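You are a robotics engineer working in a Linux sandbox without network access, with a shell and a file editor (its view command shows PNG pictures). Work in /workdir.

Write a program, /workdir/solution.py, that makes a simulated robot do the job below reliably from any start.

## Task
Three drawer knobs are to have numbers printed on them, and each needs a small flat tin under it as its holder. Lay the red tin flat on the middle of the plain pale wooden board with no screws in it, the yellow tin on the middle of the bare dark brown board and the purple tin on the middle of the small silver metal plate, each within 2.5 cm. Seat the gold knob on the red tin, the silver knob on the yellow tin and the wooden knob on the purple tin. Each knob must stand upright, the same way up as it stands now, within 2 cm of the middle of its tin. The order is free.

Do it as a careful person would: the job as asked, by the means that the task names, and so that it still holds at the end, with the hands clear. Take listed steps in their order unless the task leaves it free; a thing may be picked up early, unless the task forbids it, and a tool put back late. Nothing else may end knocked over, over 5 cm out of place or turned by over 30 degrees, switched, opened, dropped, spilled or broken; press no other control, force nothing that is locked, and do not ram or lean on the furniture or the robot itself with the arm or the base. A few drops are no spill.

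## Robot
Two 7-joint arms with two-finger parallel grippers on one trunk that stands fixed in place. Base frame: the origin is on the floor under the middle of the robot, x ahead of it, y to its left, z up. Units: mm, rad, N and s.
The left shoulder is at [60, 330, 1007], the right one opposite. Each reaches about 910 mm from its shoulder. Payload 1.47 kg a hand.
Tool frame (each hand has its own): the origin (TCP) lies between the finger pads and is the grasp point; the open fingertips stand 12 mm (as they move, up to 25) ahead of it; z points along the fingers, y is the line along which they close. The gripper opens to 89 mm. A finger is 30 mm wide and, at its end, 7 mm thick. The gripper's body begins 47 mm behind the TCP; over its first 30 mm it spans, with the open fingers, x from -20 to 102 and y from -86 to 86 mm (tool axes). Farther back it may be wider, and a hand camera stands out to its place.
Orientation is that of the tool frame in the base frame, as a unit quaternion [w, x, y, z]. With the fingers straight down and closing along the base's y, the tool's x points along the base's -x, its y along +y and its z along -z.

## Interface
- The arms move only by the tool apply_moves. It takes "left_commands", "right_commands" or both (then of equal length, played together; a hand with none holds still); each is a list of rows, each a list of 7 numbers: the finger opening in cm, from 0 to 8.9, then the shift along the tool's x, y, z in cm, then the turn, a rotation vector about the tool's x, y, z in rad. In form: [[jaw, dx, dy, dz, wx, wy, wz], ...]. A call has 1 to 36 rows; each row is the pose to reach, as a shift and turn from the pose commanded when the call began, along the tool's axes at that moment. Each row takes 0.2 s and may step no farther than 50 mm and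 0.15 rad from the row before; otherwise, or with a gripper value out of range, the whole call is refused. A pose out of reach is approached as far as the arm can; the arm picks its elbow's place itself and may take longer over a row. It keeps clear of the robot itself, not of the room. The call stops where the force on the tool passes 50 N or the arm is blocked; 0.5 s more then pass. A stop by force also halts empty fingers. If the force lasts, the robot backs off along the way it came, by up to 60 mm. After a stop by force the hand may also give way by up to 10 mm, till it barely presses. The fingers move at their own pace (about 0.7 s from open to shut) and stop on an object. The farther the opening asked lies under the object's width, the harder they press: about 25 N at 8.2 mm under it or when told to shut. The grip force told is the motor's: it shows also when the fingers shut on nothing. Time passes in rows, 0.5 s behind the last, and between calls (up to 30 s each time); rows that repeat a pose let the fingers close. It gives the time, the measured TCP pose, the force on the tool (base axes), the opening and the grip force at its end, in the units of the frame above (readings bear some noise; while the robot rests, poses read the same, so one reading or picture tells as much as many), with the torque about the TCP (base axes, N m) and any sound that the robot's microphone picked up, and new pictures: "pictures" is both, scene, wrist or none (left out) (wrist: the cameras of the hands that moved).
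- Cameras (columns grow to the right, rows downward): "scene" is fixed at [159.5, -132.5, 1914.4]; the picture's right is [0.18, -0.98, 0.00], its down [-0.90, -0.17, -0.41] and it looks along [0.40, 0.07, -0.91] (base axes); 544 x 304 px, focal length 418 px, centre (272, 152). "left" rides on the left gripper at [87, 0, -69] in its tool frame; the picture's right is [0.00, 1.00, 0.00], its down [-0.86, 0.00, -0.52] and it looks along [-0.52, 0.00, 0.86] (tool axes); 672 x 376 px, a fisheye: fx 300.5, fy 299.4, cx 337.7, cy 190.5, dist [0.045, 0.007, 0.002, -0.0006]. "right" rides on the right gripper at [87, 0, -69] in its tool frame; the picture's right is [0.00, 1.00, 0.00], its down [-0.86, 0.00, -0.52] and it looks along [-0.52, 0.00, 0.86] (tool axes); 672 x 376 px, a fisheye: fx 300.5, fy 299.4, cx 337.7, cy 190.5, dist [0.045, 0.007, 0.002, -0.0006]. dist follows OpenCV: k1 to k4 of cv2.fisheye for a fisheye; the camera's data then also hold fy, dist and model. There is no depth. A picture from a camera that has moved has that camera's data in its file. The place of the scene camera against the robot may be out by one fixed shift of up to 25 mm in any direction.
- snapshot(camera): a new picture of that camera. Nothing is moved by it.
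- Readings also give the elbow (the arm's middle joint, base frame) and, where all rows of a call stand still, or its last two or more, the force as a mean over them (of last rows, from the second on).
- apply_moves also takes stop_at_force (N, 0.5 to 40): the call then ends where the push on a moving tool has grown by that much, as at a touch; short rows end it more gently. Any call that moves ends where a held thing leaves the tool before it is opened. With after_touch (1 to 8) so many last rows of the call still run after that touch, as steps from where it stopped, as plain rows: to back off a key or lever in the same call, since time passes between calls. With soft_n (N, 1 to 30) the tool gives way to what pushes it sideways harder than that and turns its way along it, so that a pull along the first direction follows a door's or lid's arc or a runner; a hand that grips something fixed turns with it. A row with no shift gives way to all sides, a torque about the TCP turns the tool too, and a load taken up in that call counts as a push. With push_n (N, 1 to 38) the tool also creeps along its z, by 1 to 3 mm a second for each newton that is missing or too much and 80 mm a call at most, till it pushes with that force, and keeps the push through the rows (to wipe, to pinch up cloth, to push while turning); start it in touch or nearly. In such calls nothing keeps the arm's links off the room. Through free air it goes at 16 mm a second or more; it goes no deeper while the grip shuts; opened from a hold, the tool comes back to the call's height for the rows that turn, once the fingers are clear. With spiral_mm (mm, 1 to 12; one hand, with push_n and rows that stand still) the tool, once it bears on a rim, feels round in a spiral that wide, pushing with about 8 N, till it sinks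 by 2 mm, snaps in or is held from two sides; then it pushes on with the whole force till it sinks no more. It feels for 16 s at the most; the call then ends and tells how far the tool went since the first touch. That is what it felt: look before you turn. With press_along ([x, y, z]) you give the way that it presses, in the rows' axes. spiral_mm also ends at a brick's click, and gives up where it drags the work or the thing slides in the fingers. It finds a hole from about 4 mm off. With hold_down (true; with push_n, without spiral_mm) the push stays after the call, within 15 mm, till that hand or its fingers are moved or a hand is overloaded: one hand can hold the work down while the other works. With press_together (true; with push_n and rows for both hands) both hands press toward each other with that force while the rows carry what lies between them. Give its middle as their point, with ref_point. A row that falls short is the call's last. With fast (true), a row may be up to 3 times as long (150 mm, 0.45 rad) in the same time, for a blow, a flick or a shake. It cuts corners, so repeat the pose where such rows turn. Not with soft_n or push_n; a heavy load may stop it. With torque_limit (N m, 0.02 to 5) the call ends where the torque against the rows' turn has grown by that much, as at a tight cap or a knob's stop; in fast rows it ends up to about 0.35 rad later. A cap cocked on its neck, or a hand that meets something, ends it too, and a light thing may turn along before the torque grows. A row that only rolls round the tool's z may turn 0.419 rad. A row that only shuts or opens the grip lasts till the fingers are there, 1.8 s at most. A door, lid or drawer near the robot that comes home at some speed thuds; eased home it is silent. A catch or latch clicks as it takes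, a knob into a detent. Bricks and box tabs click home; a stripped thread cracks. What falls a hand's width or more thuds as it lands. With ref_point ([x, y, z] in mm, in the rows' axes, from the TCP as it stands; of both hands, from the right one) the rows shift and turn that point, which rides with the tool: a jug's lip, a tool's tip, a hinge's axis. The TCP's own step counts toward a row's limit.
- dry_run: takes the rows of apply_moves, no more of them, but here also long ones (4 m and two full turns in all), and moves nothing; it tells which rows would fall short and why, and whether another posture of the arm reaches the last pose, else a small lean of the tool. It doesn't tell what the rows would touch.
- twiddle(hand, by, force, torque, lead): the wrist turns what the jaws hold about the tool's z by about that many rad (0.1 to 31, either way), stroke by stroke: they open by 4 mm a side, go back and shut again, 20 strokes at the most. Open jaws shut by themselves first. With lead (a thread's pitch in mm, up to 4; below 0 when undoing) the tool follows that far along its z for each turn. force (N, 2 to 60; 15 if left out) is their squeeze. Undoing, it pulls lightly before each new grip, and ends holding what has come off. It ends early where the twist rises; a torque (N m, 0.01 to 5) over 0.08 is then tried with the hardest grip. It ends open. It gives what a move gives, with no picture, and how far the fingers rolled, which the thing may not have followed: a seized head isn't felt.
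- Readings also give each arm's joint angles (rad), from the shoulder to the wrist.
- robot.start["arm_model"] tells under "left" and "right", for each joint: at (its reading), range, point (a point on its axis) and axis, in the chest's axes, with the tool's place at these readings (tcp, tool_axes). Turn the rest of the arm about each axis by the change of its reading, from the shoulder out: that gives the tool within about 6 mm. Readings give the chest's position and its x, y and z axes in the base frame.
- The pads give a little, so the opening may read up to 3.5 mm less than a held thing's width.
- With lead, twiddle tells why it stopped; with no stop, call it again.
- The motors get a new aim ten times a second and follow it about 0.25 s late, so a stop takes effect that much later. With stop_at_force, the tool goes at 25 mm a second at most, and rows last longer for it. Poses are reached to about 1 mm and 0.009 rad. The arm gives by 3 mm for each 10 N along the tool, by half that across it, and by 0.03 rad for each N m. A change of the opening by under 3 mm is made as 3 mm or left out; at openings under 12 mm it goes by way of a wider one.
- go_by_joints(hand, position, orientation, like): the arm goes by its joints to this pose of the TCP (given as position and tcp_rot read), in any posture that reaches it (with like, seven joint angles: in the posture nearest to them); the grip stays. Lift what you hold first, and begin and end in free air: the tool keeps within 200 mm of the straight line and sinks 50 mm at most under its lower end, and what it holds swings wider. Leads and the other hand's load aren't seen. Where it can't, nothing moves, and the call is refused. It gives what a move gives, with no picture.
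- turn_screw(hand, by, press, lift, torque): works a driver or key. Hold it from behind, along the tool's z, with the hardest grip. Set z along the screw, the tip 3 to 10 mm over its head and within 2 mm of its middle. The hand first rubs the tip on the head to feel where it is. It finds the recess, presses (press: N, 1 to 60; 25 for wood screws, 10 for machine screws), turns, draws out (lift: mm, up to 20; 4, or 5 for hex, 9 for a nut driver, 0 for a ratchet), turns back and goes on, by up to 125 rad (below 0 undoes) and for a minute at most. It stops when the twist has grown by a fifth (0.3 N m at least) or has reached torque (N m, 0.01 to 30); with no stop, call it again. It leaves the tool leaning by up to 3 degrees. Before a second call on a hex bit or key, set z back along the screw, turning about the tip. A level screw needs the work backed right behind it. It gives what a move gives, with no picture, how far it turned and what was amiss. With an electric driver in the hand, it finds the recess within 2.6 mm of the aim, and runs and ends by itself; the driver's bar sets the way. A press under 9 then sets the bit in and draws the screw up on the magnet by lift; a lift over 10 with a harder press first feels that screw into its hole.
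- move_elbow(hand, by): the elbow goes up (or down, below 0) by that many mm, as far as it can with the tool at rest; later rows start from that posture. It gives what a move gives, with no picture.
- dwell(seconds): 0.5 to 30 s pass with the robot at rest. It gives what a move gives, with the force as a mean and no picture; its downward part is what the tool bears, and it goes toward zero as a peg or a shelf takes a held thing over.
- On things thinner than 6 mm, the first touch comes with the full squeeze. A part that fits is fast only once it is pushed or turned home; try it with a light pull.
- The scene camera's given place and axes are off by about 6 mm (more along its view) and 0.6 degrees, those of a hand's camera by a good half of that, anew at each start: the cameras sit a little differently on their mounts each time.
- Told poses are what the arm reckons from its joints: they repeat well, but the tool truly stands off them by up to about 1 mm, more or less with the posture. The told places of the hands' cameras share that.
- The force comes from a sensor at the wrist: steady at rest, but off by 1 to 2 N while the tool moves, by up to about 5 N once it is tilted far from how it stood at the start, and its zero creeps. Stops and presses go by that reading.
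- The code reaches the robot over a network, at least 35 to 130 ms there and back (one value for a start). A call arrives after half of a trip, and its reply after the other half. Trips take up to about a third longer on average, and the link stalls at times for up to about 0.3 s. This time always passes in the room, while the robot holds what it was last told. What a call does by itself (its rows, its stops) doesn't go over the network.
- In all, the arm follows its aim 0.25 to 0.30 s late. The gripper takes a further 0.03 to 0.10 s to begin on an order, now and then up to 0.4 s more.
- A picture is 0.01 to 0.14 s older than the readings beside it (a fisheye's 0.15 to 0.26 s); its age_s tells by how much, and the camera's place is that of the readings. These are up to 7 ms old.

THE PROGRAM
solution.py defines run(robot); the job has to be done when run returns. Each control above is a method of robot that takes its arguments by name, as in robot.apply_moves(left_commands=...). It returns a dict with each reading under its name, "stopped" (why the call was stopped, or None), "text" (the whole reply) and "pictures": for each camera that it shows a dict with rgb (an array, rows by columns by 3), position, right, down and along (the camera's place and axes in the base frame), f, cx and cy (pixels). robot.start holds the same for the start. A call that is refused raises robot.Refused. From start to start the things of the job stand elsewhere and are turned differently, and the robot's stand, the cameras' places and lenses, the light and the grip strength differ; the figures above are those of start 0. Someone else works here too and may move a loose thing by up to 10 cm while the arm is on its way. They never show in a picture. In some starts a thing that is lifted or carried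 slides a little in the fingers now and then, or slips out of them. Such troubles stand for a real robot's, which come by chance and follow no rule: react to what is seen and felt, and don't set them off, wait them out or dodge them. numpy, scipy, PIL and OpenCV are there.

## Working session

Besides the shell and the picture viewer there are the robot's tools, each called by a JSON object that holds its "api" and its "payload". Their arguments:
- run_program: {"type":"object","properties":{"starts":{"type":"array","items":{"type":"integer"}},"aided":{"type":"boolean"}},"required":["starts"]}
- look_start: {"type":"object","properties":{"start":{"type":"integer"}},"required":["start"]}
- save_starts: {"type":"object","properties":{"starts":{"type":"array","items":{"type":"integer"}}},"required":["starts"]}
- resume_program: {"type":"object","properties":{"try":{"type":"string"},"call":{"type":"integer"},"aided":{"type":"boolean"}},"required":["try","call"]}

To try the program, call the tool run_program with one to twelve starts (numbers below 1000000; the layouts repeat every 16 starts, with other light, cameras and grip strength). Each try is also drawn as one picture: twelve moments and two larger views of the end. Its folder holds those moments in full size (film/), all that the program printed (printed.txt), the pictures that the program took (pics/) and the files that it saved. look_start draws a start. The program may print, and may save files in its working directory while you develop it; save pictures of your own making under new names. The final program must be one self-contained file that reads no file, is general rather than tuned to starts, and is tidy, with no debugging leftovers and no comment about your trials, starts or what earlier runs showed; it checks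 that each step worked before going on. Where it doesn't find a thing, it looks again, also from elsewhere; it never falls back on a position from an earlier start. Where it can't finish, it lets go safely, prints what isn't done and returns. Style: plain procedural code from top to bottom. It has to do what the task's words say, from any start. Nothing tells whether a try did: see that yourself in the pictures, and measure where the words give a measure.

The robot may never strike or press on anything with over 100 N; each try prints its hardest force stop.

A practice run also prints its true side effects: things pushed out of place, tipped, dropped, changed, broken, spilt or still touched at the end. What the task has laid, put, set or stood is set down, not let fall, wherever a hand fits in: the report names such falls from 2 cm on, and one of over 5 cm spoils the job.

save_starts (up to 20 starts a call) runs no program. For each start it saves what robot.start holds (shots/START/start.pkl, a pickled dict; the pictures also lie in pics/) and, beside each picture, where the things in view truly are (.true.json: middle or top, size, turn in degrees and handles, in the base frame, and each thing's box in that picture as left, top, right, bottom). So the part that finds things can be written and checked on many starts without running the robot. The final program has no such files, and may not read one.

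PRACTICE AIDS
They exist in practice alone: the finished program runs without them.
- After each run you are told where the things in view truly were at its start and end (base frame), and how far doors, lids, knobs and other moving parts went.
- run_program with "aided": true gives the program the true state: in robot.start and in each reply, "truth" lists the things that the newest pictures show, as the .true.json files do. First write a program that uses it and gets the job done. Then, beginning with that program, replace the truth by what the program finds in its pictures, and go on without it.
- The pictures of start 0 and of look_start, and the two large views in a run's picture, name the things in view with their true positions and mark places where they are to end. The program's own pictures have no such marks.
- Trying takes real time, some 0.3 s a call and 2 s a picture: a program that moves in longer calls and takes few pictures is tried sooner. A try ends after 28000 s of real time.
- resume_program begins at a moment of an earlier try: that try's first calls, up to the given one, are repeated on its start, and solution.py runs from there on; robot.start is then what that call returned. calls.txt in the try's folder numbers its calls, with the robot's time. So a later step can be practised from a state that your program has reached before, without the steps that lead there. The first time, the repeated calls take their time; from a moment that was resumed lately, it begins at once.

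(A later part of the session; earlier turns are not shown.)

View /workdir/v/scene0.png

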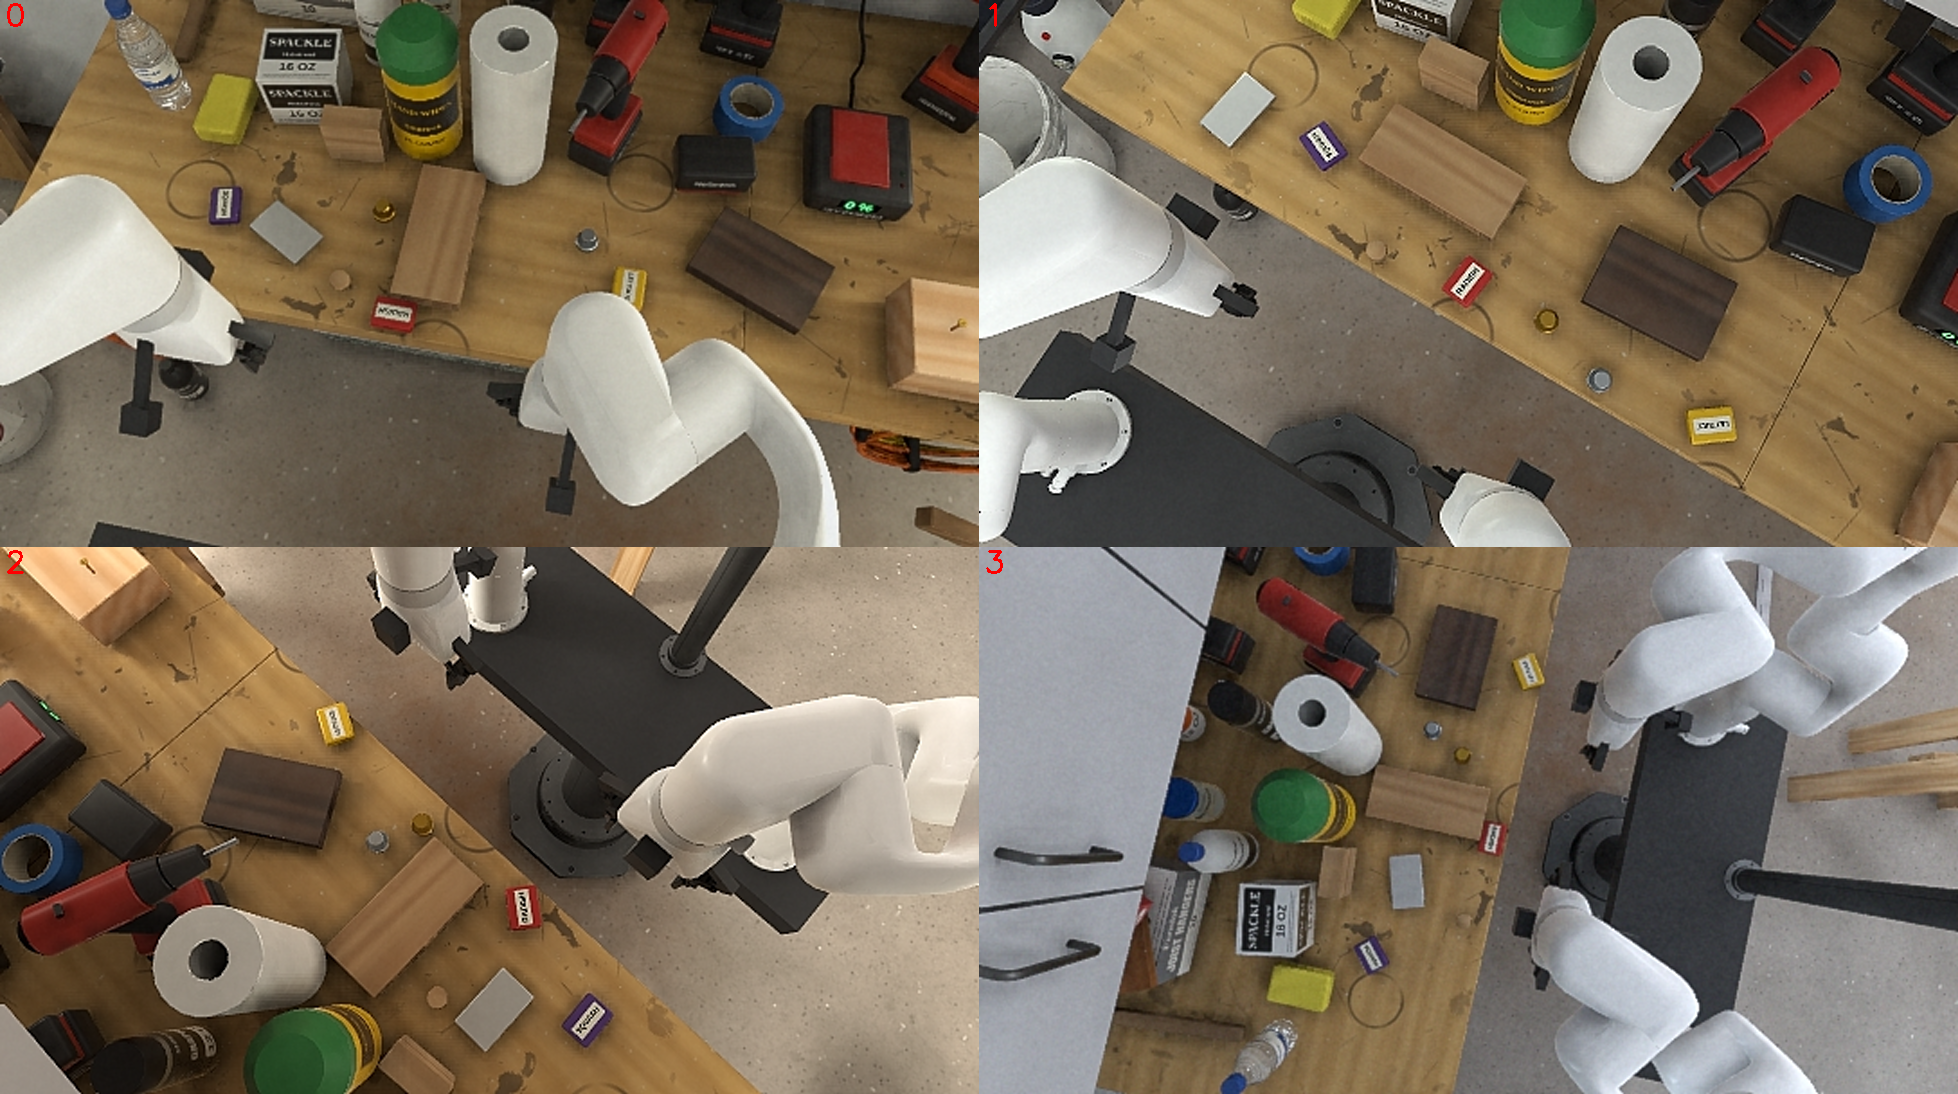

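View /workdir/v/scene1.png

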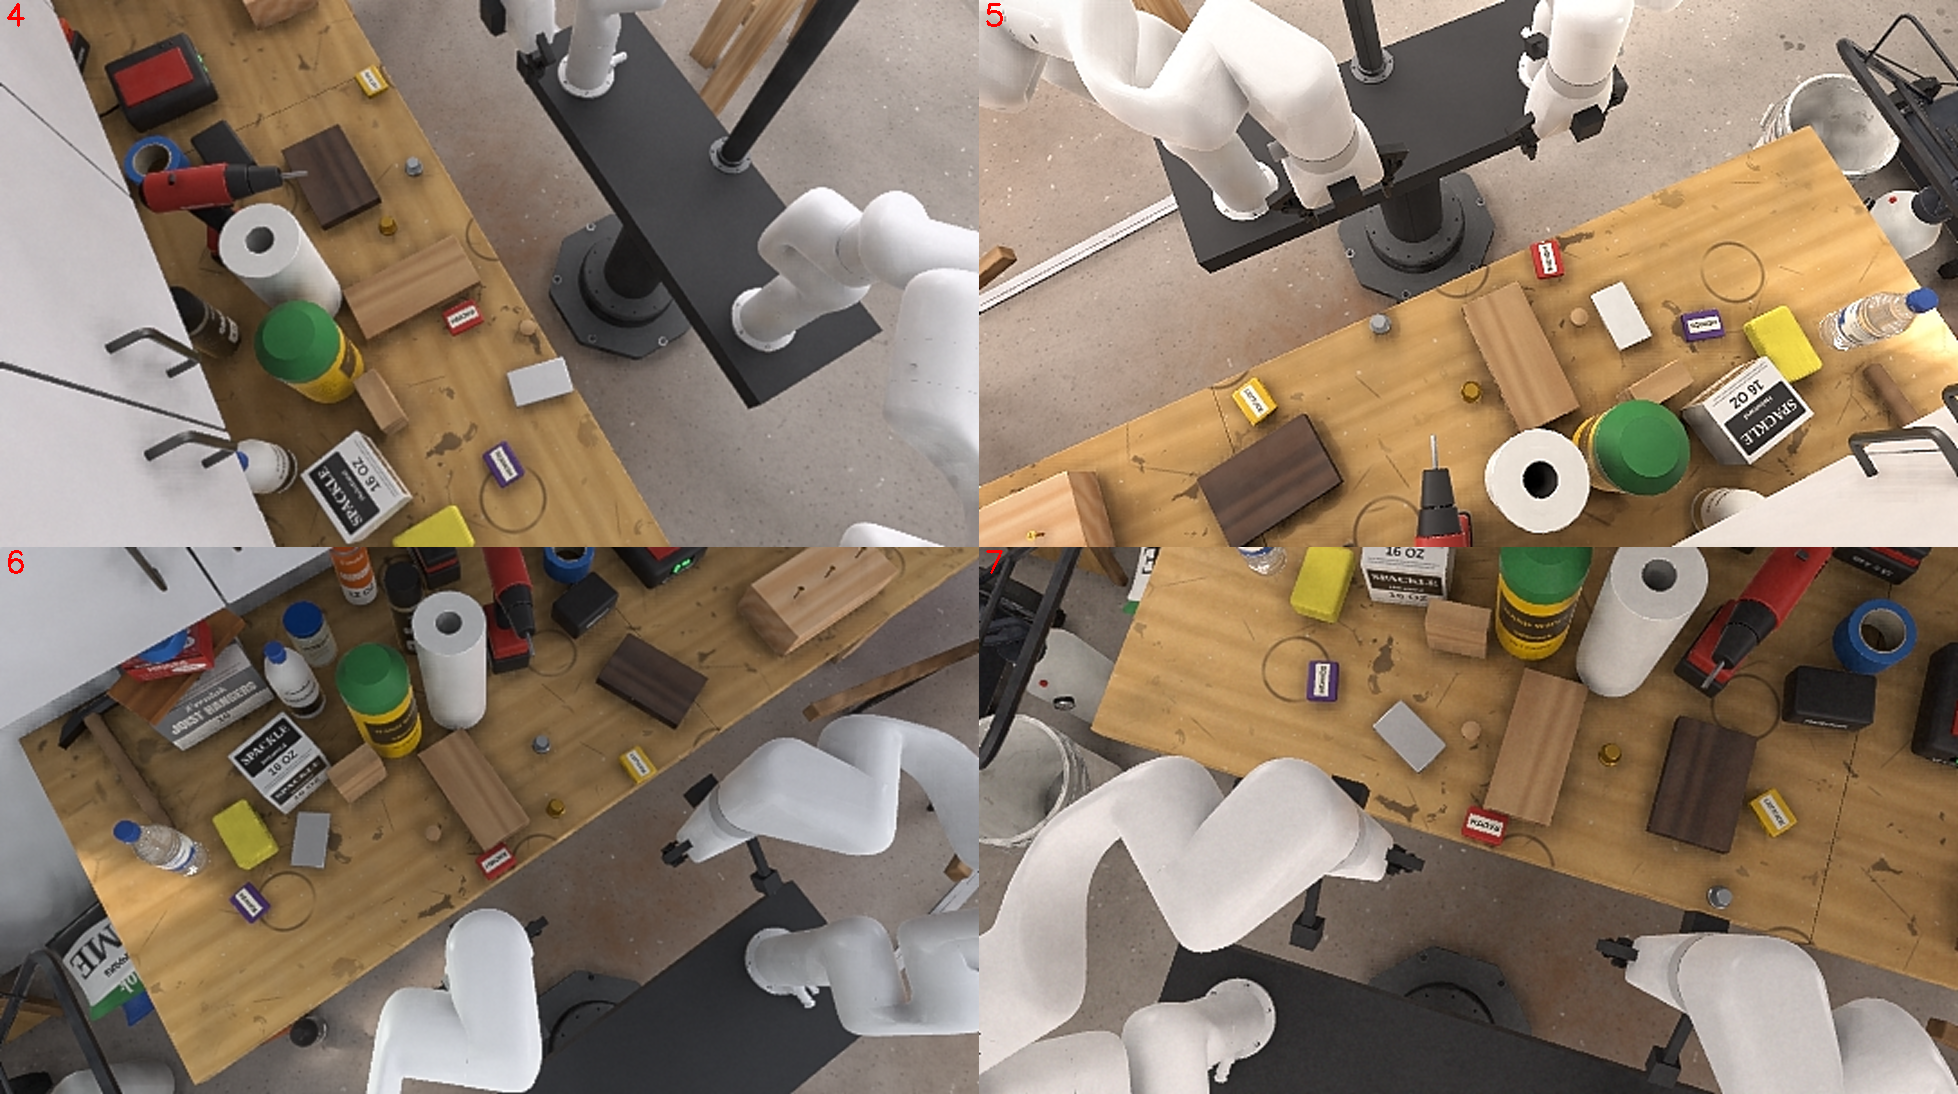

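View /workdir/v/scene2.png

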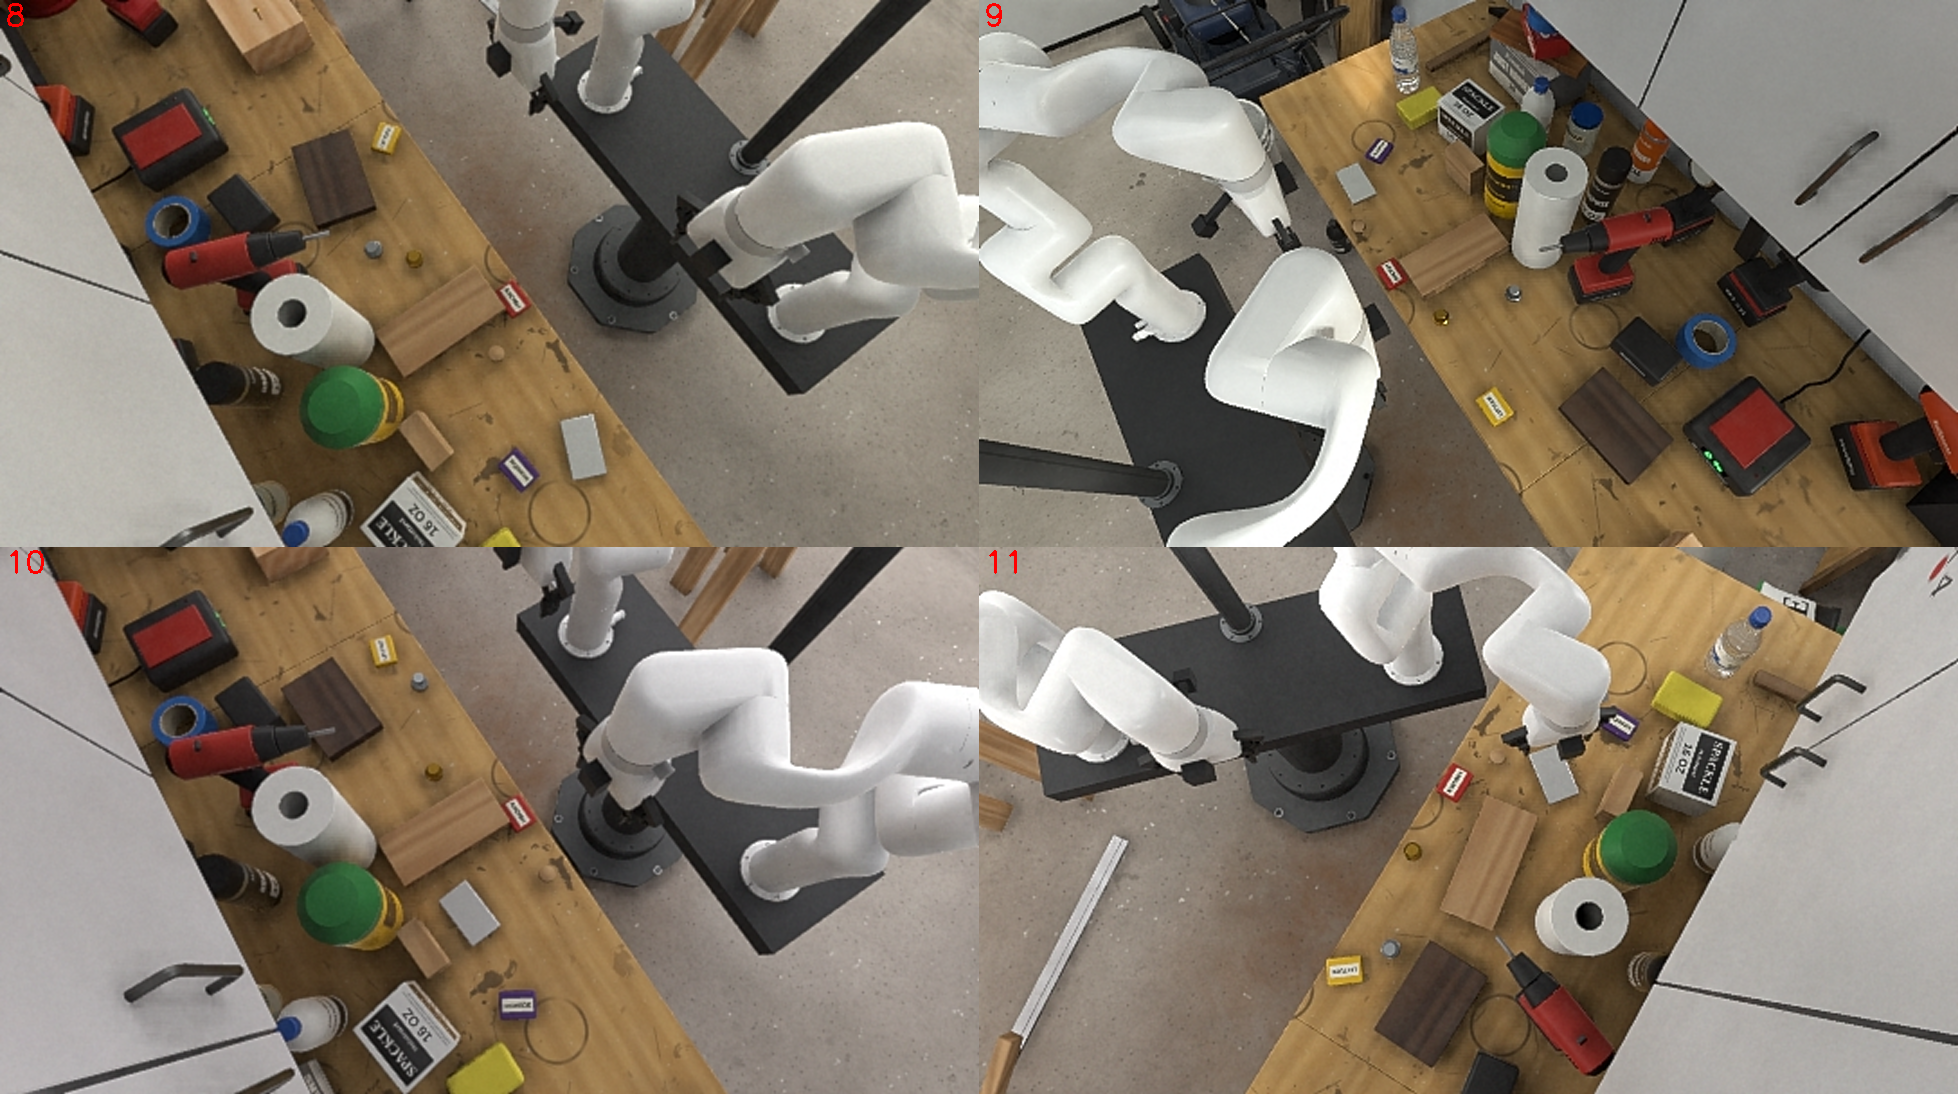

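View /workdir/v/scene3.png

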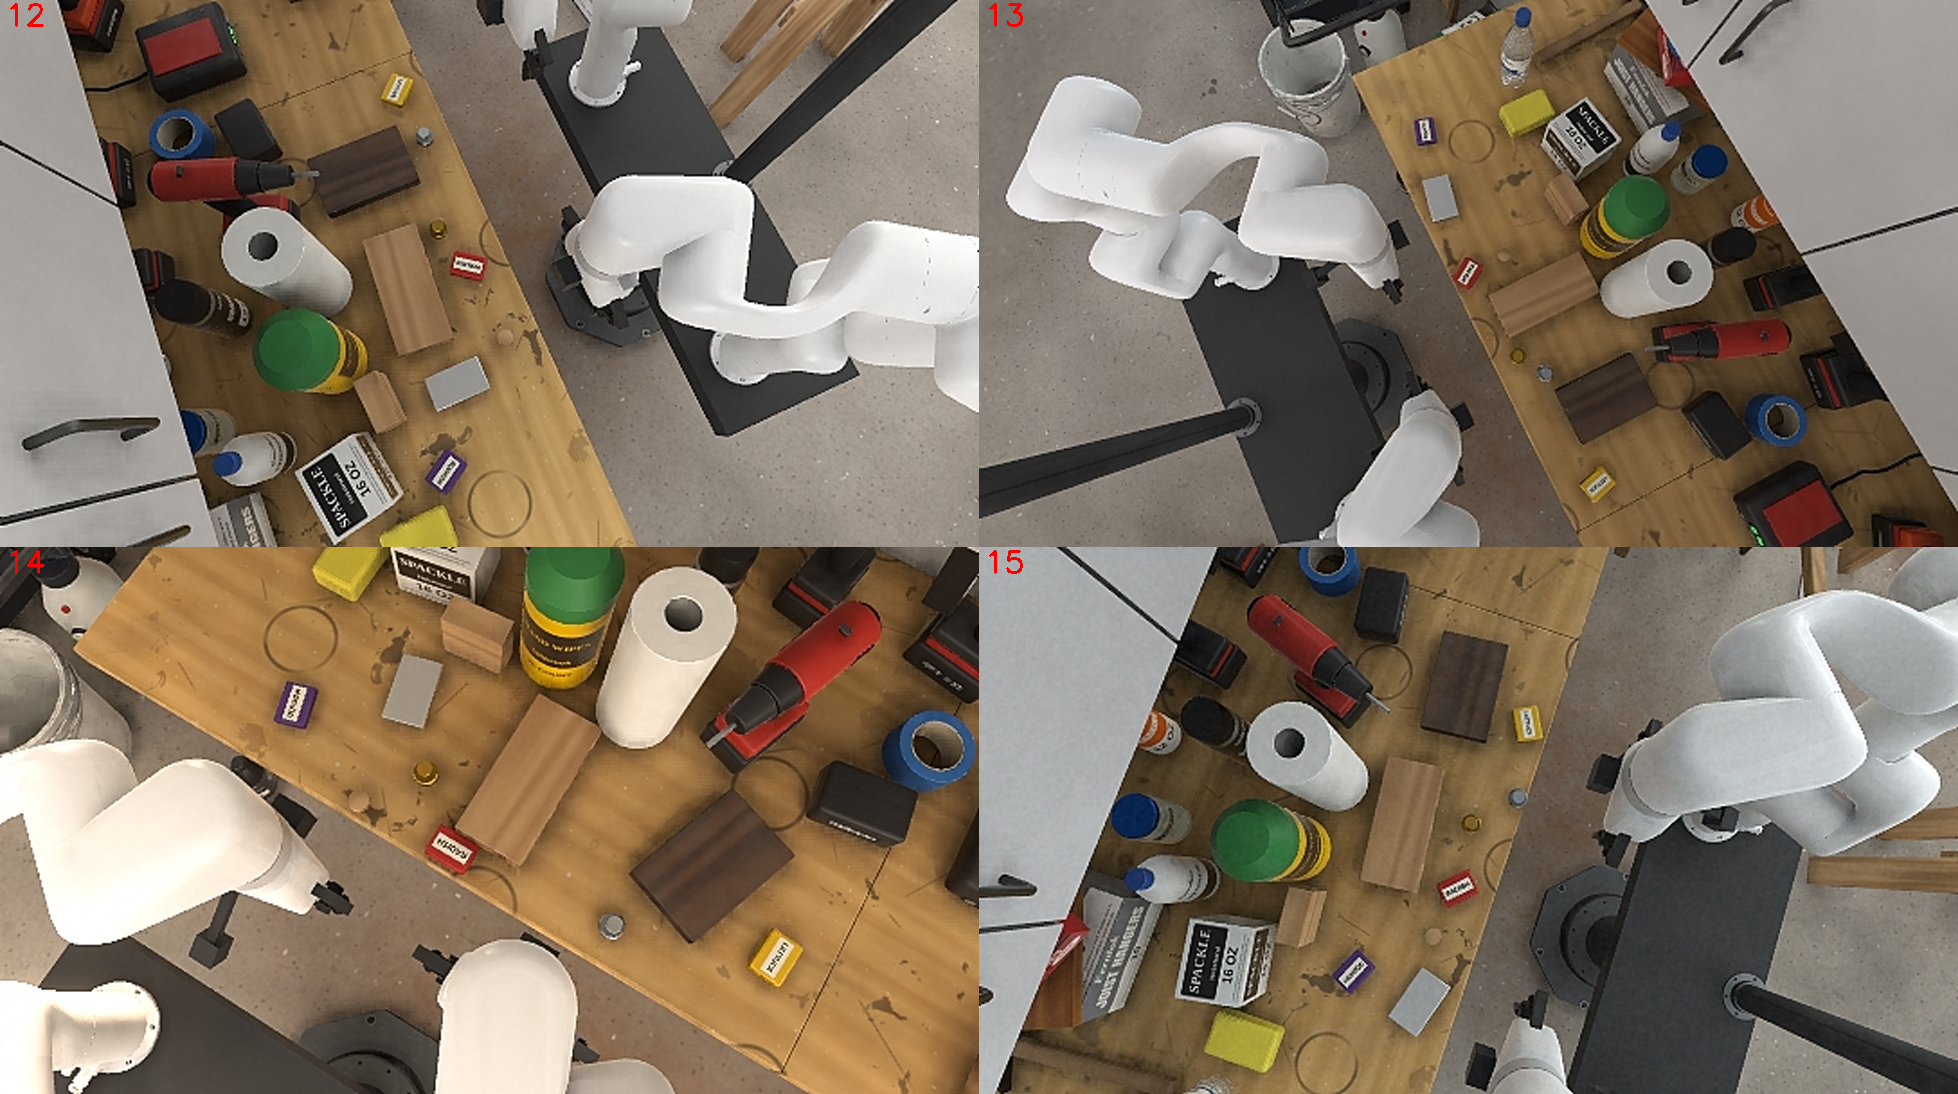

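```bash
cd /workdir; cat > base.py <<'E'
import numpy as np, cv2, pickle
from scipy.spatial.transform import Rotation as Rot

def pose(s, hand):
    w,x,y,z = s[hand+'_tcp_rot']
    return np.array(s[hand+'_position'],float), Rot.from_quat([x,y,z,w]).as_matrix()

def orient(yaw, lean):
    c,s=np.cos(yaw),np.sin(yaw)
    f=np.array([c,s,0.]); u=np.array([0,0,1.])
    x=f*np.cos(lean)+u*np.sin(lean); z=f*np.sin(lean)-u*np.cos(lean)
    return np.column_stack([x,np.cross(z,x),z])

def move(robot, s, hand, p, R, jaw, step=35, turn=0.12, via=None, **kw):
    p0,R0=pose(s,hand)
    if via is not None:
        s=move(robot,s,hand,(p0+np.array(p))/2,via,jaw,step,turn)
        p0,R0=pose(s,hand)
    d=R0.T@(np.array(p)-p0); w=Rot.from_matrix(R0.T@R).as_rotvec()
    n=int(max(1,np.ceil(np.linalg.norm(d)/step),np.ceil(np.linalg.norm(w)/turn)))
    n=min(n,34)
    rows=[[jaw/10,*(d*k/n/10),*(w*k/n)] for k in list(range(1,n+1))+[n]]
    s=robot.apply_moves(**{hand+'_commands':rows},**kw)
    print(hand,np.round(p),'->',s[hand+'_position'],s['stopped'],s[hand+'_opening'],s[hand+'_wrist_force'],s[hand+'_joint angles'])
    return s
E
cat base.py > solution.py; cat >> solution.py <<'E'

def run(robot):
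    s=robot.start
    shots=[]
    def snap(c):
        r=robot.snapshot(camera=c); shots.append((c,r['pictures'][c],{k:v for k,v in s.items() if k!='pictures'})); return r
    D=np.radians
    s=move(robot,s,'left',[430,200,1080],orient(D(0),0),89,via=orient(D(90),0))
    print(s['text']); print(s.keys())
    s=move(robot,s,'right',[430,-230,1080],orient(D(-90),0),89)
    s=move(robot,s,'right',[430,-180,1050],orient(D(-90),D(-45)),89)
    r=snap('right'); print(r['text'], r.keys())
    s=move(robot,s,'left',[430,200,1080],orient(D(-90),0),89)
    snap('right')
    s=move(robot,s,'left',[430,200,1080],orient(D(-90),0),0)
    snap('right')
    s=move(robot,s,'left',[430,200,1080],orient(D(0),0),0)
    snap('right')
    s=move(robot,s,'right',[400,-250,1100],orient(D(-90),0),89)
    # wooden knob close-ups
    for z in (1050,990,940):
        s=move(robot,s,'left',[543-20,168,z],orient(0,D(30)),89); snap('left')
    s=move(robot,s,'left',[600,130,1000],orient(0,D(30)),89); snap('left')
    s=move(robot,s,'left',[650,134,950],orient(0,D(30)),89); snap('left')
    s=move(robot,s,'left',[530,380,960],orient(0,D(30)),89); snap('left')
    for lean in (0,30):
      for jaw in (89,70,55,46,30,15,0):
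        s=move(robot,s,'left',[530,400,915],orient(0,D(lean)),jaw,step=20)
        s=move(robot,s,'left',[530,400,915],orient(0,D(lean)),jaw,step=20)
        s=move(robot,s,'left',[530,400,885],orient(0,D(lean)),jaw,step=2,stop_at_force=3)
        print('TOUCH',lean,jaw,s['left_position'],s['left_wrist_force'],s['left_opening']); 
        if jaw in (89,46,0): snap('left')
        s=move(robot,s,'left',[530,400,915],orient(0,D(lean)),jaw,step=20)
    print(s['text'])
    print(robot.dry_run(left_commands=[[8,0,0,-5,0,0,0],[8,50,0,30,0,0,0]]))
    print(robot.dry_run(left_commands=[[8,0,0,-5,0,0,0]]))
    pickle.dump(shots,open('shots.pkl','wb'))
E
```

```text
(no output)
```

{"api": "run_program", "payload": {"starts": [0], "aided": true}}

```text
start 0: the program ran to its end; ended at 73 s after 88 calls; force stops 0; side effects: none; picture: runs/002_start0/film.png
truly, at the start (base frame, mm): seed tin middle [510.0, 80.0, 887.0], turned 0.0 degrees; trim board middle [643.0, 40.0, 895.0], turned 0.0 degrees; spare drawer knob middle [670.0, 134.0, 894.0], turned -10.0 degrees; seed tin middle [612.0, -248.0, 887.0], turned 89.0 degrees; walnut board middle [676.0, -434.0, 892.0], turned -114.0 degrees; spare drawer knob middle [677.0, -178.0, 894.0], turned -53.0 degrees; seed tin middle [636.0, 376.0, 887.0], turned 104.0 degrees; aluminum plate middle [609.0, 271.0, 886.0], turned 61.0 degrees; knob middle [543.0, 168.0, 893.0], turned 99.0 degrees; cordless drill chuck middle [768.0, -146.0, 1107.0], turned to 0.0 degrees (shut 0.0, open 360.0)
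truly, at the end (base frame, mm): seed tin middle [510.0, 80.0, 887.0], turned 0.0 degrees; trim board middle [643.0, 40.0, 895.0], turned 0.0 degrees; spare drawer knob middle [670.0, 134.0, 894.0], turned -10.0 degrees; seed tin middle [612.0, -248.0, 887.0], turned 89.0 degrees; walnut board middle [676.0, -434.0, 892.0], turned -114.0 degrees; spare drawer knob middle [677.0, -178.0, 894.0], turned -53.0 degrees; seed tin middle [636.0, 376.0, 887.0], turned 104.0 degrees; aluminum plate middle [609.0, 271.0, 886.0], turned 61.0 degrees; knob middle [543.0, 168.0, 893.0], turned 99.0 degrees; cordless drill chuck middle [768.0, -146.0, 1107.0], turned to 0.0 degrees (shut 0.0, open 360.0); cordless drill trigger middle [843.0, -174.0, 1056.0], slid to -0.0 (shut 0.0, open 8.0); paper towel roll middle [810.0, -35.0, 1015.0], turned 0.0 degrees; wood block middle [775.0, 200.0, 925.0], turned -85.0 degrees; cordless drill middle [858.0, -179.0, 1040.0], turned -110.0 degrees
truly, parts that move: cordless drill chuck turns from 0 (shut) to 360 (open) degrees: 0 at the start, 0 to 0 on the way, 0 at the end; cordless drill trigger slides from 0 (shut) to 8 (open) mm: -0 at the start, -0 to -0 on the way, -0 at the end
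0, 1137.0]}], 'pictures': {}}
{'stopped': None, 'text': "left hand would fall short: row 1 (row 1: the arm would meet the robot's body; short by 50.0 mm and 0.0 rad; another posture of the arm reaches the last pose)", 'left hand would fall short': "row 1 (row 1: the arm would meet the robot's body; short by 50.0 mm and 0.0 rad; another posture of the arm reaches the last pose)", 'truth': [{'name': 'seed tin', 'centre': [510.0, 80.0, 887.0], 'size': [46.0, 62.0, 14.0], 'yaw': 0.0, 'tilt': 0, 'foot_top_z': [880.0, 894.0]}, {'name': 'trim board', 'centre': [643.0, 40.0, 895.0], 'size': [220.0, 100.0, 30.0], 'yaw': 0.0, 'tilt': 0, 'foot_top_z': [880.0, 910.0]}, {'name': 'spare drawer knob', 'centre': [670.0, 134.0, 894.0], 'size': [33.0, 33.0, 29.0], 'yaw': -10.0, 'tilt': 0, 'foot_top_z': [880.0, 909.0]}, {'name': 'seed tin', 'centre': [612.0, -248.0, 887.0], 'size': [46.0, 62.0, 14.0], 'yaw': 89.0, 'tilt': 0, 'foot_top_z': [880.0, 894.0]}, {'name': 'walnut board', 'centre': [676.0, -434.0, 892.0], 'size': [180.0, 120.0, 25.0], 'yaw': -114.0, 'tilt': 0, 'foot_top_z': [880.0, 905.0]}, {'name': 'spare drawer knob', 'centre': [677.0, -178.0, 894.0], 'size': [33.0, 33.0, 29.0], 'yaw': -53.0, 'tilt': 0, 'foot_top_z': [880.0, 909.0]}, {'name': 'seed tin', 'centre': [636.0, 376.0, 887.0], 'size': [46.0, 62.0, 14.0], 'yaw': 104.0, 'tilt': 0, 'foot_top_z': [880.0, 894.0]}, {'name': 'aluminum plate', 'centre': [609.0, 271.0, 886.0], 'size': [100.0, 60.0, 12.0], 'yaw': 61.0, 'tilt': 0, 'foot_top_z': [880.0, 892.0]}, {'name': 'knob', 'centre': [543.0, 168.0, 893.0], 'size': [29.0, 30.0, 26.0], 'yaw': 99.0, 'tilt': 0, 'foot_top_z': [880.0, 906.0]}, {'name': 'cordless drill chuck', 'centre': [768.0, -146.0, 1107.0], 'moves': 'turns', 'axis': [-0.94, 0.34, 0.0], 'pivot': [775.0, -149.0, 1107.0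], 'now': 0.0, 'shut_open': [0.0, 360.0]}, {'name': 'cordless drill trigger', 'centre': [843.0, -174.0, 1056.0], 'handles': [[834.0, -170.0, 1056.0]], 'moves': 'slides', 'axis': [0.94, -0.34, 0.0], 'now': -0.0, 'shut_open': [0.0, 8.0]}, {'name': 'paper towel roll', 'centre': [810.0, -35.0, 1015.0], 'size': [112.0, 112.0, 270.0], 'yaw': 0.0, 'tilt': 0, 'foot_top_z': [880.0, 1150.0]}, {'name': 'wood block', 'centre': [775.0, 200.0, 925.0], 'size': [90.0, 40.0, 90.0], 'yaw': -85.0, 'tilt': 0, 'foot_top_z': [880.0, 970.0]}, {'name': 'cordless drill', 'centre': [858.0, -179.0, 1040.0], 'size': [68.0, 145.0, 194.0], 'yaw': -110.0, 'tilt': 180, 'foot_top_z': [942.0, 1137.0]}], 'pictures': {}}
```

```bash
cd /workdir; ls runs/002_start0 runs/002_start0/pics | head -40; grep -v "^{'stopped" runs/002_start0/printed.txt | cut -c1-220 | head -60; grep TOUCH runs/002_start0/printed.txt; grep "^{'stopped" runs/002_start0/printed.txt | cut -c1-600
```

```text
runs/002_start0:
calls.txt
film
film.png
pics
printed.txt
shots.pkl
solution.py

runs/002_start0/pics:
000_left.json
000_left.png
000_right.json
000_right.png
000_scene.json
000_scene.png
006_right.json
006_right.png
008_right.json
008_right.png
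010_right.json
010_right.png
012_right.json
012_right.png
016_left.json
016_left.png
018_left.json
018_left.png
020_left.json
020_left.png
022_left.json
022_left.png
024_left.json
024_left.png
026_left.json
026_left.png
031_left.json
031_left.png
046_left.json
046_left.png
left [ 384.  198. 1130.] -> [384.9, 197.8, 1129.2] None 88.9 [0.0, 0.0, 0.0] [2.71, -1.525, -0.49, 1.789, -1.1, 2.588, -3.058]
left [ 430  200 1080] -> [387.0, 198.3, 1127.2] None 88.9 [-0.2, 0.0, 0.1] [2.864, -1.6, -0.374, 1.772, -1.164, 2.73, -3.06]
time: 4.8
left_position: [387.0, 198.3, 1127.2]
left_tcp_rot: [0.0, 0.738, 0.675, -0.002]
left_wrist_force: [-0.2, 0.0, 0.1]
left_moment: [0.01, -0.04, 0.0]
left_opening: 88.9
left_gripper_force: 0.0
left_joint angles: [2.864, -1.6, -0.374, 1.772, -1.164, 2.73, -3.06]
left_elbow: [347.9, 392.0, 1047.1]
left hand out of reach, approached as far as the arm can: row 2 (row 2: the arm would meet the robot's body; short by 6.0 mm and 0.14 rad)
right_position: [351.6, -173.1, 1100.7]
right_tcp_rot: [-0.001, 0.0, 1.0, 0.002]
right_wrist_force: [0.1, 0.2, -0.3]
right_moment: [-0.03, 0.03, 0.01]
right_opening: 88.9
right_gripper_force: 0.1
right_joint angles: [1.176, -0.578, -0.483, 2.11, -0.253, 1.553, -2.375]
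right_elbow: [36.0, -451.0, 1278.1]
left joints allow a turn about the tool's z of: [0.0, -6.283]
chest position: [0.1, -0.0, 1007.1]
chest axes: [[1.0, 0.0, 0.0], [0.0, 1.0, 0.0], [0.0, 0.0, 1.0]]
dict_keys(['stopped', 'text', 'time', 'left_position', 'left_tcp_rot', 'left_wrist_force', 'left_moment', 'left_opening', 'left_gripper_force', 'left_joint angles', 'left_elbow', 'left hand out of reach, approached as fa
right [ 430 -230 1080] -> [424.3, -225.1, 1081.3] None 88.9 [-0.3, 0.0, 0.0] [2.765, -1.733, -0.408, 1.861, -1.316, 2.726, -3.058]
right [ 430 -180 1050] -> [424.9, -222.6, 1078.9] None 88.9 [0.0, 0.1, 0.0] [2.789, -1.78, -0.36, 1.883, -1.339, 2.723, -3.061]
taken dict_keys(['stopped', 'text', 'taken', 'truth', 'pictures'])
left [ 430  200 1080] -> [387.0, 198.4, 1127.1] None 88.9 [-0.3, 0.0, 0.0] [2.862, -1.6, -0.375, 1.772, -1.164, 2.73, -3.06]
left [ 430  200 1080] -> [387.0, 198.4, 1127.1] None 5.3 [0.1, 0.1, 0.0] [2.862, -1.6, -0.375, 1.772, -1.164, 2.73, -3.06]
left [ 430  200 1080] -> [387.0, 198.4, 1127.1] None 0.0 [-0.2, 0.0, 0.1] [2.862, -1.6, -0.375, 1.772, -1.164, 2.73, -3.06]
right [ 400 -250 1100] -> [424.9, -222.7, 1079.0] None 88.9 [0.0, 0.2, -0.1] [2.789, -1.78, -0.361, 1.883, -1.339, 2.723, -3.061]
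left [ 523  168 1050] -> [387.0, 198.4, 1127.1] None 88.9 [-0.2, 0.2, 0.0] [2.862, -1.6, -0.375, 1.772, -1.164, 2.73, -3.06]
left [523 168 990] -> [387.0, 198.4, 1127.1] None 88.9 [-0.1, 0.2, -0.1] [2.862, -1.6, -0.375, 1.772, -1.164, 2.73, -3.06]
left [523 168 940] -> [387.0, 198.4, 1127.1] None 88.9 [-0.2, 0.1, 0.0] [2.862, -1.6, -0.375, 1.772, -1.164, 2.73, -3.06]
left [ 600  130 1000] -> [387.0, 198.4, 1127.1] None 88.9 [-0.1, -0.1, 0.0] [2.862, -1.6, -0.375, 1.772, -1.164, 2.73, -3.06]
left [650 134 950] -> [387.0, 198.4, 1127.1] None 88.9 [-0.4, 0.1, -0.1] [2.862, -1.6, -0.375, 1.772, -1.164, 2.73, -3.06]
left [530 380 960] -> [387.0, 198.4, 1127.1] None 88.9 [-0.1, 0.1, 0.0] [2.862, -1.6, -0.375, 1.772, -1.164, 2.73, -3.06]
left [530 400 915] -> [387.0, 198.4, 1127.1] None 88.9 [-0.3, 0.0, 0.0] [2.862, -1.6, -0.375, 1.772, -1.164, 2.73, -3.06]
left [530 400 915] -> [387.0, 198.4, 1127.1] None 88.9 [-0.3, 0.1, 0.1] [2.862, -1.6, -0.375, 1.772, -1.164, 2.73, -3.06]
left [530 400 885] -> [387.0, 198.4, 1127.1] None 88.9 [-0.2, -0.1, 0.2] [2.862, -1.6, -0.375, 1.772, -1.164, 2.73, -3.06]
TOUCH 0 89 [387.0, 198.4, 1127.1] [-0.2, -0.1, 0.2] 88.9
left [530 400 915] -> [387.0, 198.4, 1127.1] None 88.9 [-0.2, 0.2, 0.1] [2.862, -1.6, -0.375, 1.772, -1.164, 2.73, -3.06]
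left [530 400 915] -> [387.0, 198.4, 1127.1] None 69.5 [0.0, 0.2, 0.0] [2.862, -1.6, -0.375, 1.772, -1.164, 2.73, -3.06]
left [530 400 915] -> [387.0, 198.4, 1127.1] None 69.5 [-0.2, -0.1, 0.1] [2.862, -1.6, -0.375, 1.772, -1.164, 2.73, -3.06]
left [530 400 885] -> [387.0, 198.4, 1127.1] None 69.5 [-0.2, 0.0, -0.2] [2.862, -1.6, -0.375, 1.772, -1.164, 2.73, -3.06]
TOUCH 0 70 [387.0, 198.4, 1127.1] [-0.2, 0.0, -0.2] 69.5
left [530 400 915] -> [387.0, 198.4, 1127.1] None 69.5 [-0.2, 0.1, -0.2] [2.862, -1.6, -0.375, 1.772, -1.164, 2.73, -3.06]
left [530 400 915] -> [387.0, 198.4, 1127.1] None 54.7 [-0.1, 0.0, 0.2] [2.862, -1.6, -0.375, 1.772, -1.164, 2.73, -3.06]
left [530 400 915] -> [387.0, 198.4, 1127.1] None 54.7 [-0.2, 0.1, -0.2] [2.862, -1.6, -0.375, 1.772, -1.164, 2.73, -3.06]
left [530 400 885] -> [387.0, 198.4, 1127.1] None 54.7 [-0.1, 0.0, -0.1] [2.862, -1.6, -0.375, 1.772, -1.164, 2.73, -3.06]
TOUCH 0 55 [387.0, 198.4, 1127.1] [-0.1, 0.0, -0.1] 54.7
left [530 400 915] -> [387.0, 198.4, 1127.1] None 54.7 [-0.2, 0.0, 0.0] [2.862, -1.6, -0.375, 1.772, -1.164, 2.73, -3.06]
left [530 400 915] -> [387.0, 198.4, 1127.1] None 45.6 [-0.1, 0.3, -0.1] [2.862, -1.6, -0.375, 1.772, -1.164, 2.73, -3.06]
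left [530 400 915] -> [387.0, 198.4, 1127.1] None 45.6 [-0.1, 0.0, 0.1] [2.862, -1.6, -0.375, 1.772, -1.164, 2.73, -3.06]
left [530 400 885] -> [387.0, 198.4, 1127.1] None 45.6 [-0.1, 0.2, -0.1] [2.862, -1.6, -0.375, 1.772, -1.164, 2.73, -3.06]
TOUCH 0 46 [387.0, 198.4, 1127.1] [-0.1, 0.2, -0.1] 45.6
left [530 400 915] -> [387.0, 198.4, 1127.1] None 45.6 [-0.5, 0.1, 0.4] [2.862, -1.6, -0.375, 1.772, -1.164, 2.73, -3.06]
left [530 400 915] -> [387.0, 198.4, 1127.1] None 29.6 [-0.3, 0.2, 0.0] [2.862, -1.6, -0.375, 1.772, -1.164, 2.73, -3.06]
left [530 400 915] -> [387.0, 198.4, 1127.1] None 29.6 [-0.4, 0.1, 0.0] [2.862, -1.6, -0.375, 1.772, -1.164, 2.73, -3.06]
left [530 400 885] -> [387.0, 198.4, 1127.1] None 29.6 [-0.2, 0.0, 0.1] [2.862, -1.6, -0.375, 1.772, -1.164, 2.73, -3.06]
TOUCH 0 89 [387.0, 198.4, 1127.1] [-0.2, -0.1, 0.2] 88.9
TOUCH 0 70 [387.0, 198.4, 1127.1] [-0.2, 0.0, -0.2] 69.5
TOUCH 0 55 [387.0, 198.4, 1127.1] [-0.1, 0.0, -0.1] 54.7
TOUCH 0 46 [387.0, 198.4, 1127.1] [-0.1, 0.2, -0.1] 45.6
TOUCH 0 30 [387.0, 198.4, 1127.1] [-0.2, 0.0, 0.1] 29.6
TOUCH 0 15 [387.0, 198.4, 1127.1] [-0.1, -0.1, -0.1] 14.8
TOUCH 0 0 [387.0, 198.4, 1127.1] [-0.2, 0.0, 0.2] 0.0
TOUCH 30 89 [387.0, 198.4, 1127.1] [-0.3, 0.1, 0.0] 88.9
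TOUCH 30 70 [387.0, 198.4, 1127.1] [-0.3, 0.2, -0.2] 69.9
TOUCH 30 55 [387.0, 198.4, 1127.1] [-0.3, 0.3, 0.1] 54.7
TOUCH 30 46 [387.0, 198.4, 1127.1] [-0.5, 0.2, 0.1] 46.0
TOUCH 30 30 [387.0, 198.4, 1127.1] [-0.2, 0.2, 0.0] 30.0
TOUCH 30 15 [387.0, 198.4, 1127.1] [-0.2, 0.1, 0.0] 14.8
TOUCH 30 0 [387.0, 198.4, 1127.1] [-0.2, 0.2, 0.0] 0.0
{'stopped': None, 'text': "left hand would fall short: row 1, 2 (row 1: the arm would meet the robot's body; short by 50.0 mm and 0.0 rad; another posture of the arm reaches the last pose)", 'left hand would fall short': "row 1, 2 (row 1: the arm would meet the robot's body; short by 50.0 mm and 0.0 rad; another posture of the arm reaches the last pose)", 'truth': [{'name': 'seed tin', 'centre': [510.0, 80.0, 887.0], 'size': [46.0, 62.0, 14.0], 'yaw': 0.0, 'tilt': 0, 'foot_top_z': [880.0, 894.0]}, {'name': 'trim board', 'centre': [643.0, 40.0, 895.0], 'size': [220.0, 100.0, 30.0], 'yaw': 0.0, 
{'stopped': None, 'text': "left hand would fall short: row 1 (row 1: the arm would meet the robot's body; short by 50.0 mm and 0.0 rad; another posture of the arm reaches the last pose)", 'left hand would fall short': "row 1 (row 1: the arm would meet the robot's body; short by 50.0 mm and 0.0 rad; another posture of the arm reaches the last pose)", 'truth': [{'name': 'seed tin', 'centre': [510.0, 80.0, 887.0], 'size': [46.0, 62.0, 14.0], 'yaw': 0.0, 'tilt': 0, 'foot_top_z': [880.0, 894.0]}, {'name': 'trim board', 'centre': [643.0, 40.0, 895.0], 'size': [220.0, 100.0, 30.0], 'yaw': 0.0, 'tilt'
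```

```bash
cd /workdir; cat base.py > solution.py; cat >> solution.py <<'E'

def run(robot):
    s=robot.start
    shots=[]
    def snap(c):
        r=robot.snapshot(camera=c); shots.append((c,r['pictures'][c],{k:v for k,v in s.items() if k!='pictures'})); return r
    D=np.radians
    s=move(robot,s,'left',[430,200,1080],orient(D(0),0),89,via=orient(D(-90),0))
    s=move(robot,s,'right',[430,-200,1080],orient(D(90),0),89)
    s=move(robot,s,'right',[430,-60,1080],orient(D(90),D(75)),89)
    snap('right')
    s=move(robot,s,'left',[430,200,1080],orient(D(-90),0),89)
    snap('right')
    s=move(robot,s,'left',[430,200,1080],orient(D(-90),0),0)
    s=move(robot,s,'left',[430,200,1080],orient(D(-90),0),0)
    snap('right')
    s=move(robot,s,'left',[430,200,1080],orient(D(0),0),0)
    snap('right')
    s=move(robot,s,'right',[400,-250,1100],orient(D(90),0),89)
    # wooden knob close-ups
    for z in (1050,990,940):
        s=move(robot,s,'left',[543-20,168,z],orient(0,D(30)),89); snap('left')
    s=move(robot,s,'left',[600,130,1000],orient(0,D(30)),89); snap('left')
    s=move(robot,s,'left',[650,134,950],orient(0,D(30)),89); snap('left')
    s=move(robot,s,'left',[530,380,960],orient(0,D(30)),89); snap('left')
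    for lean in (0,30):
      for jaw in (89,70,55,46,30,15,0):
        s=move(robot,s,'left',[530,400,915],orient(0,D(lean)),jaw,step=20)
        s=move(robot,s,'left',[530,400,915],orient(0,D(lean)),jaw,step=20)
        s=move(robot,s,'left',[530,400,885],orient(0,D(lean)),jaw,step=2,stop_at_force=3)
        print('TOUCH',lean,jaw,s['left_position'],s['left_wrist_force'],s['left_opening']); 
        if jaw in (89,46,0): snap('left')
        s=move(robot,s,'left',[530,400,915],orient(0,D(lean)),jaw,step=20)
    print(s['text'])
    print(robot.dry_run(left_commands=[[8,0,0,-5,0,0,0]])['text'])
    pickle.dump(shots,open('shots.pkl','wb'))
E
```

```text
(no output)
```

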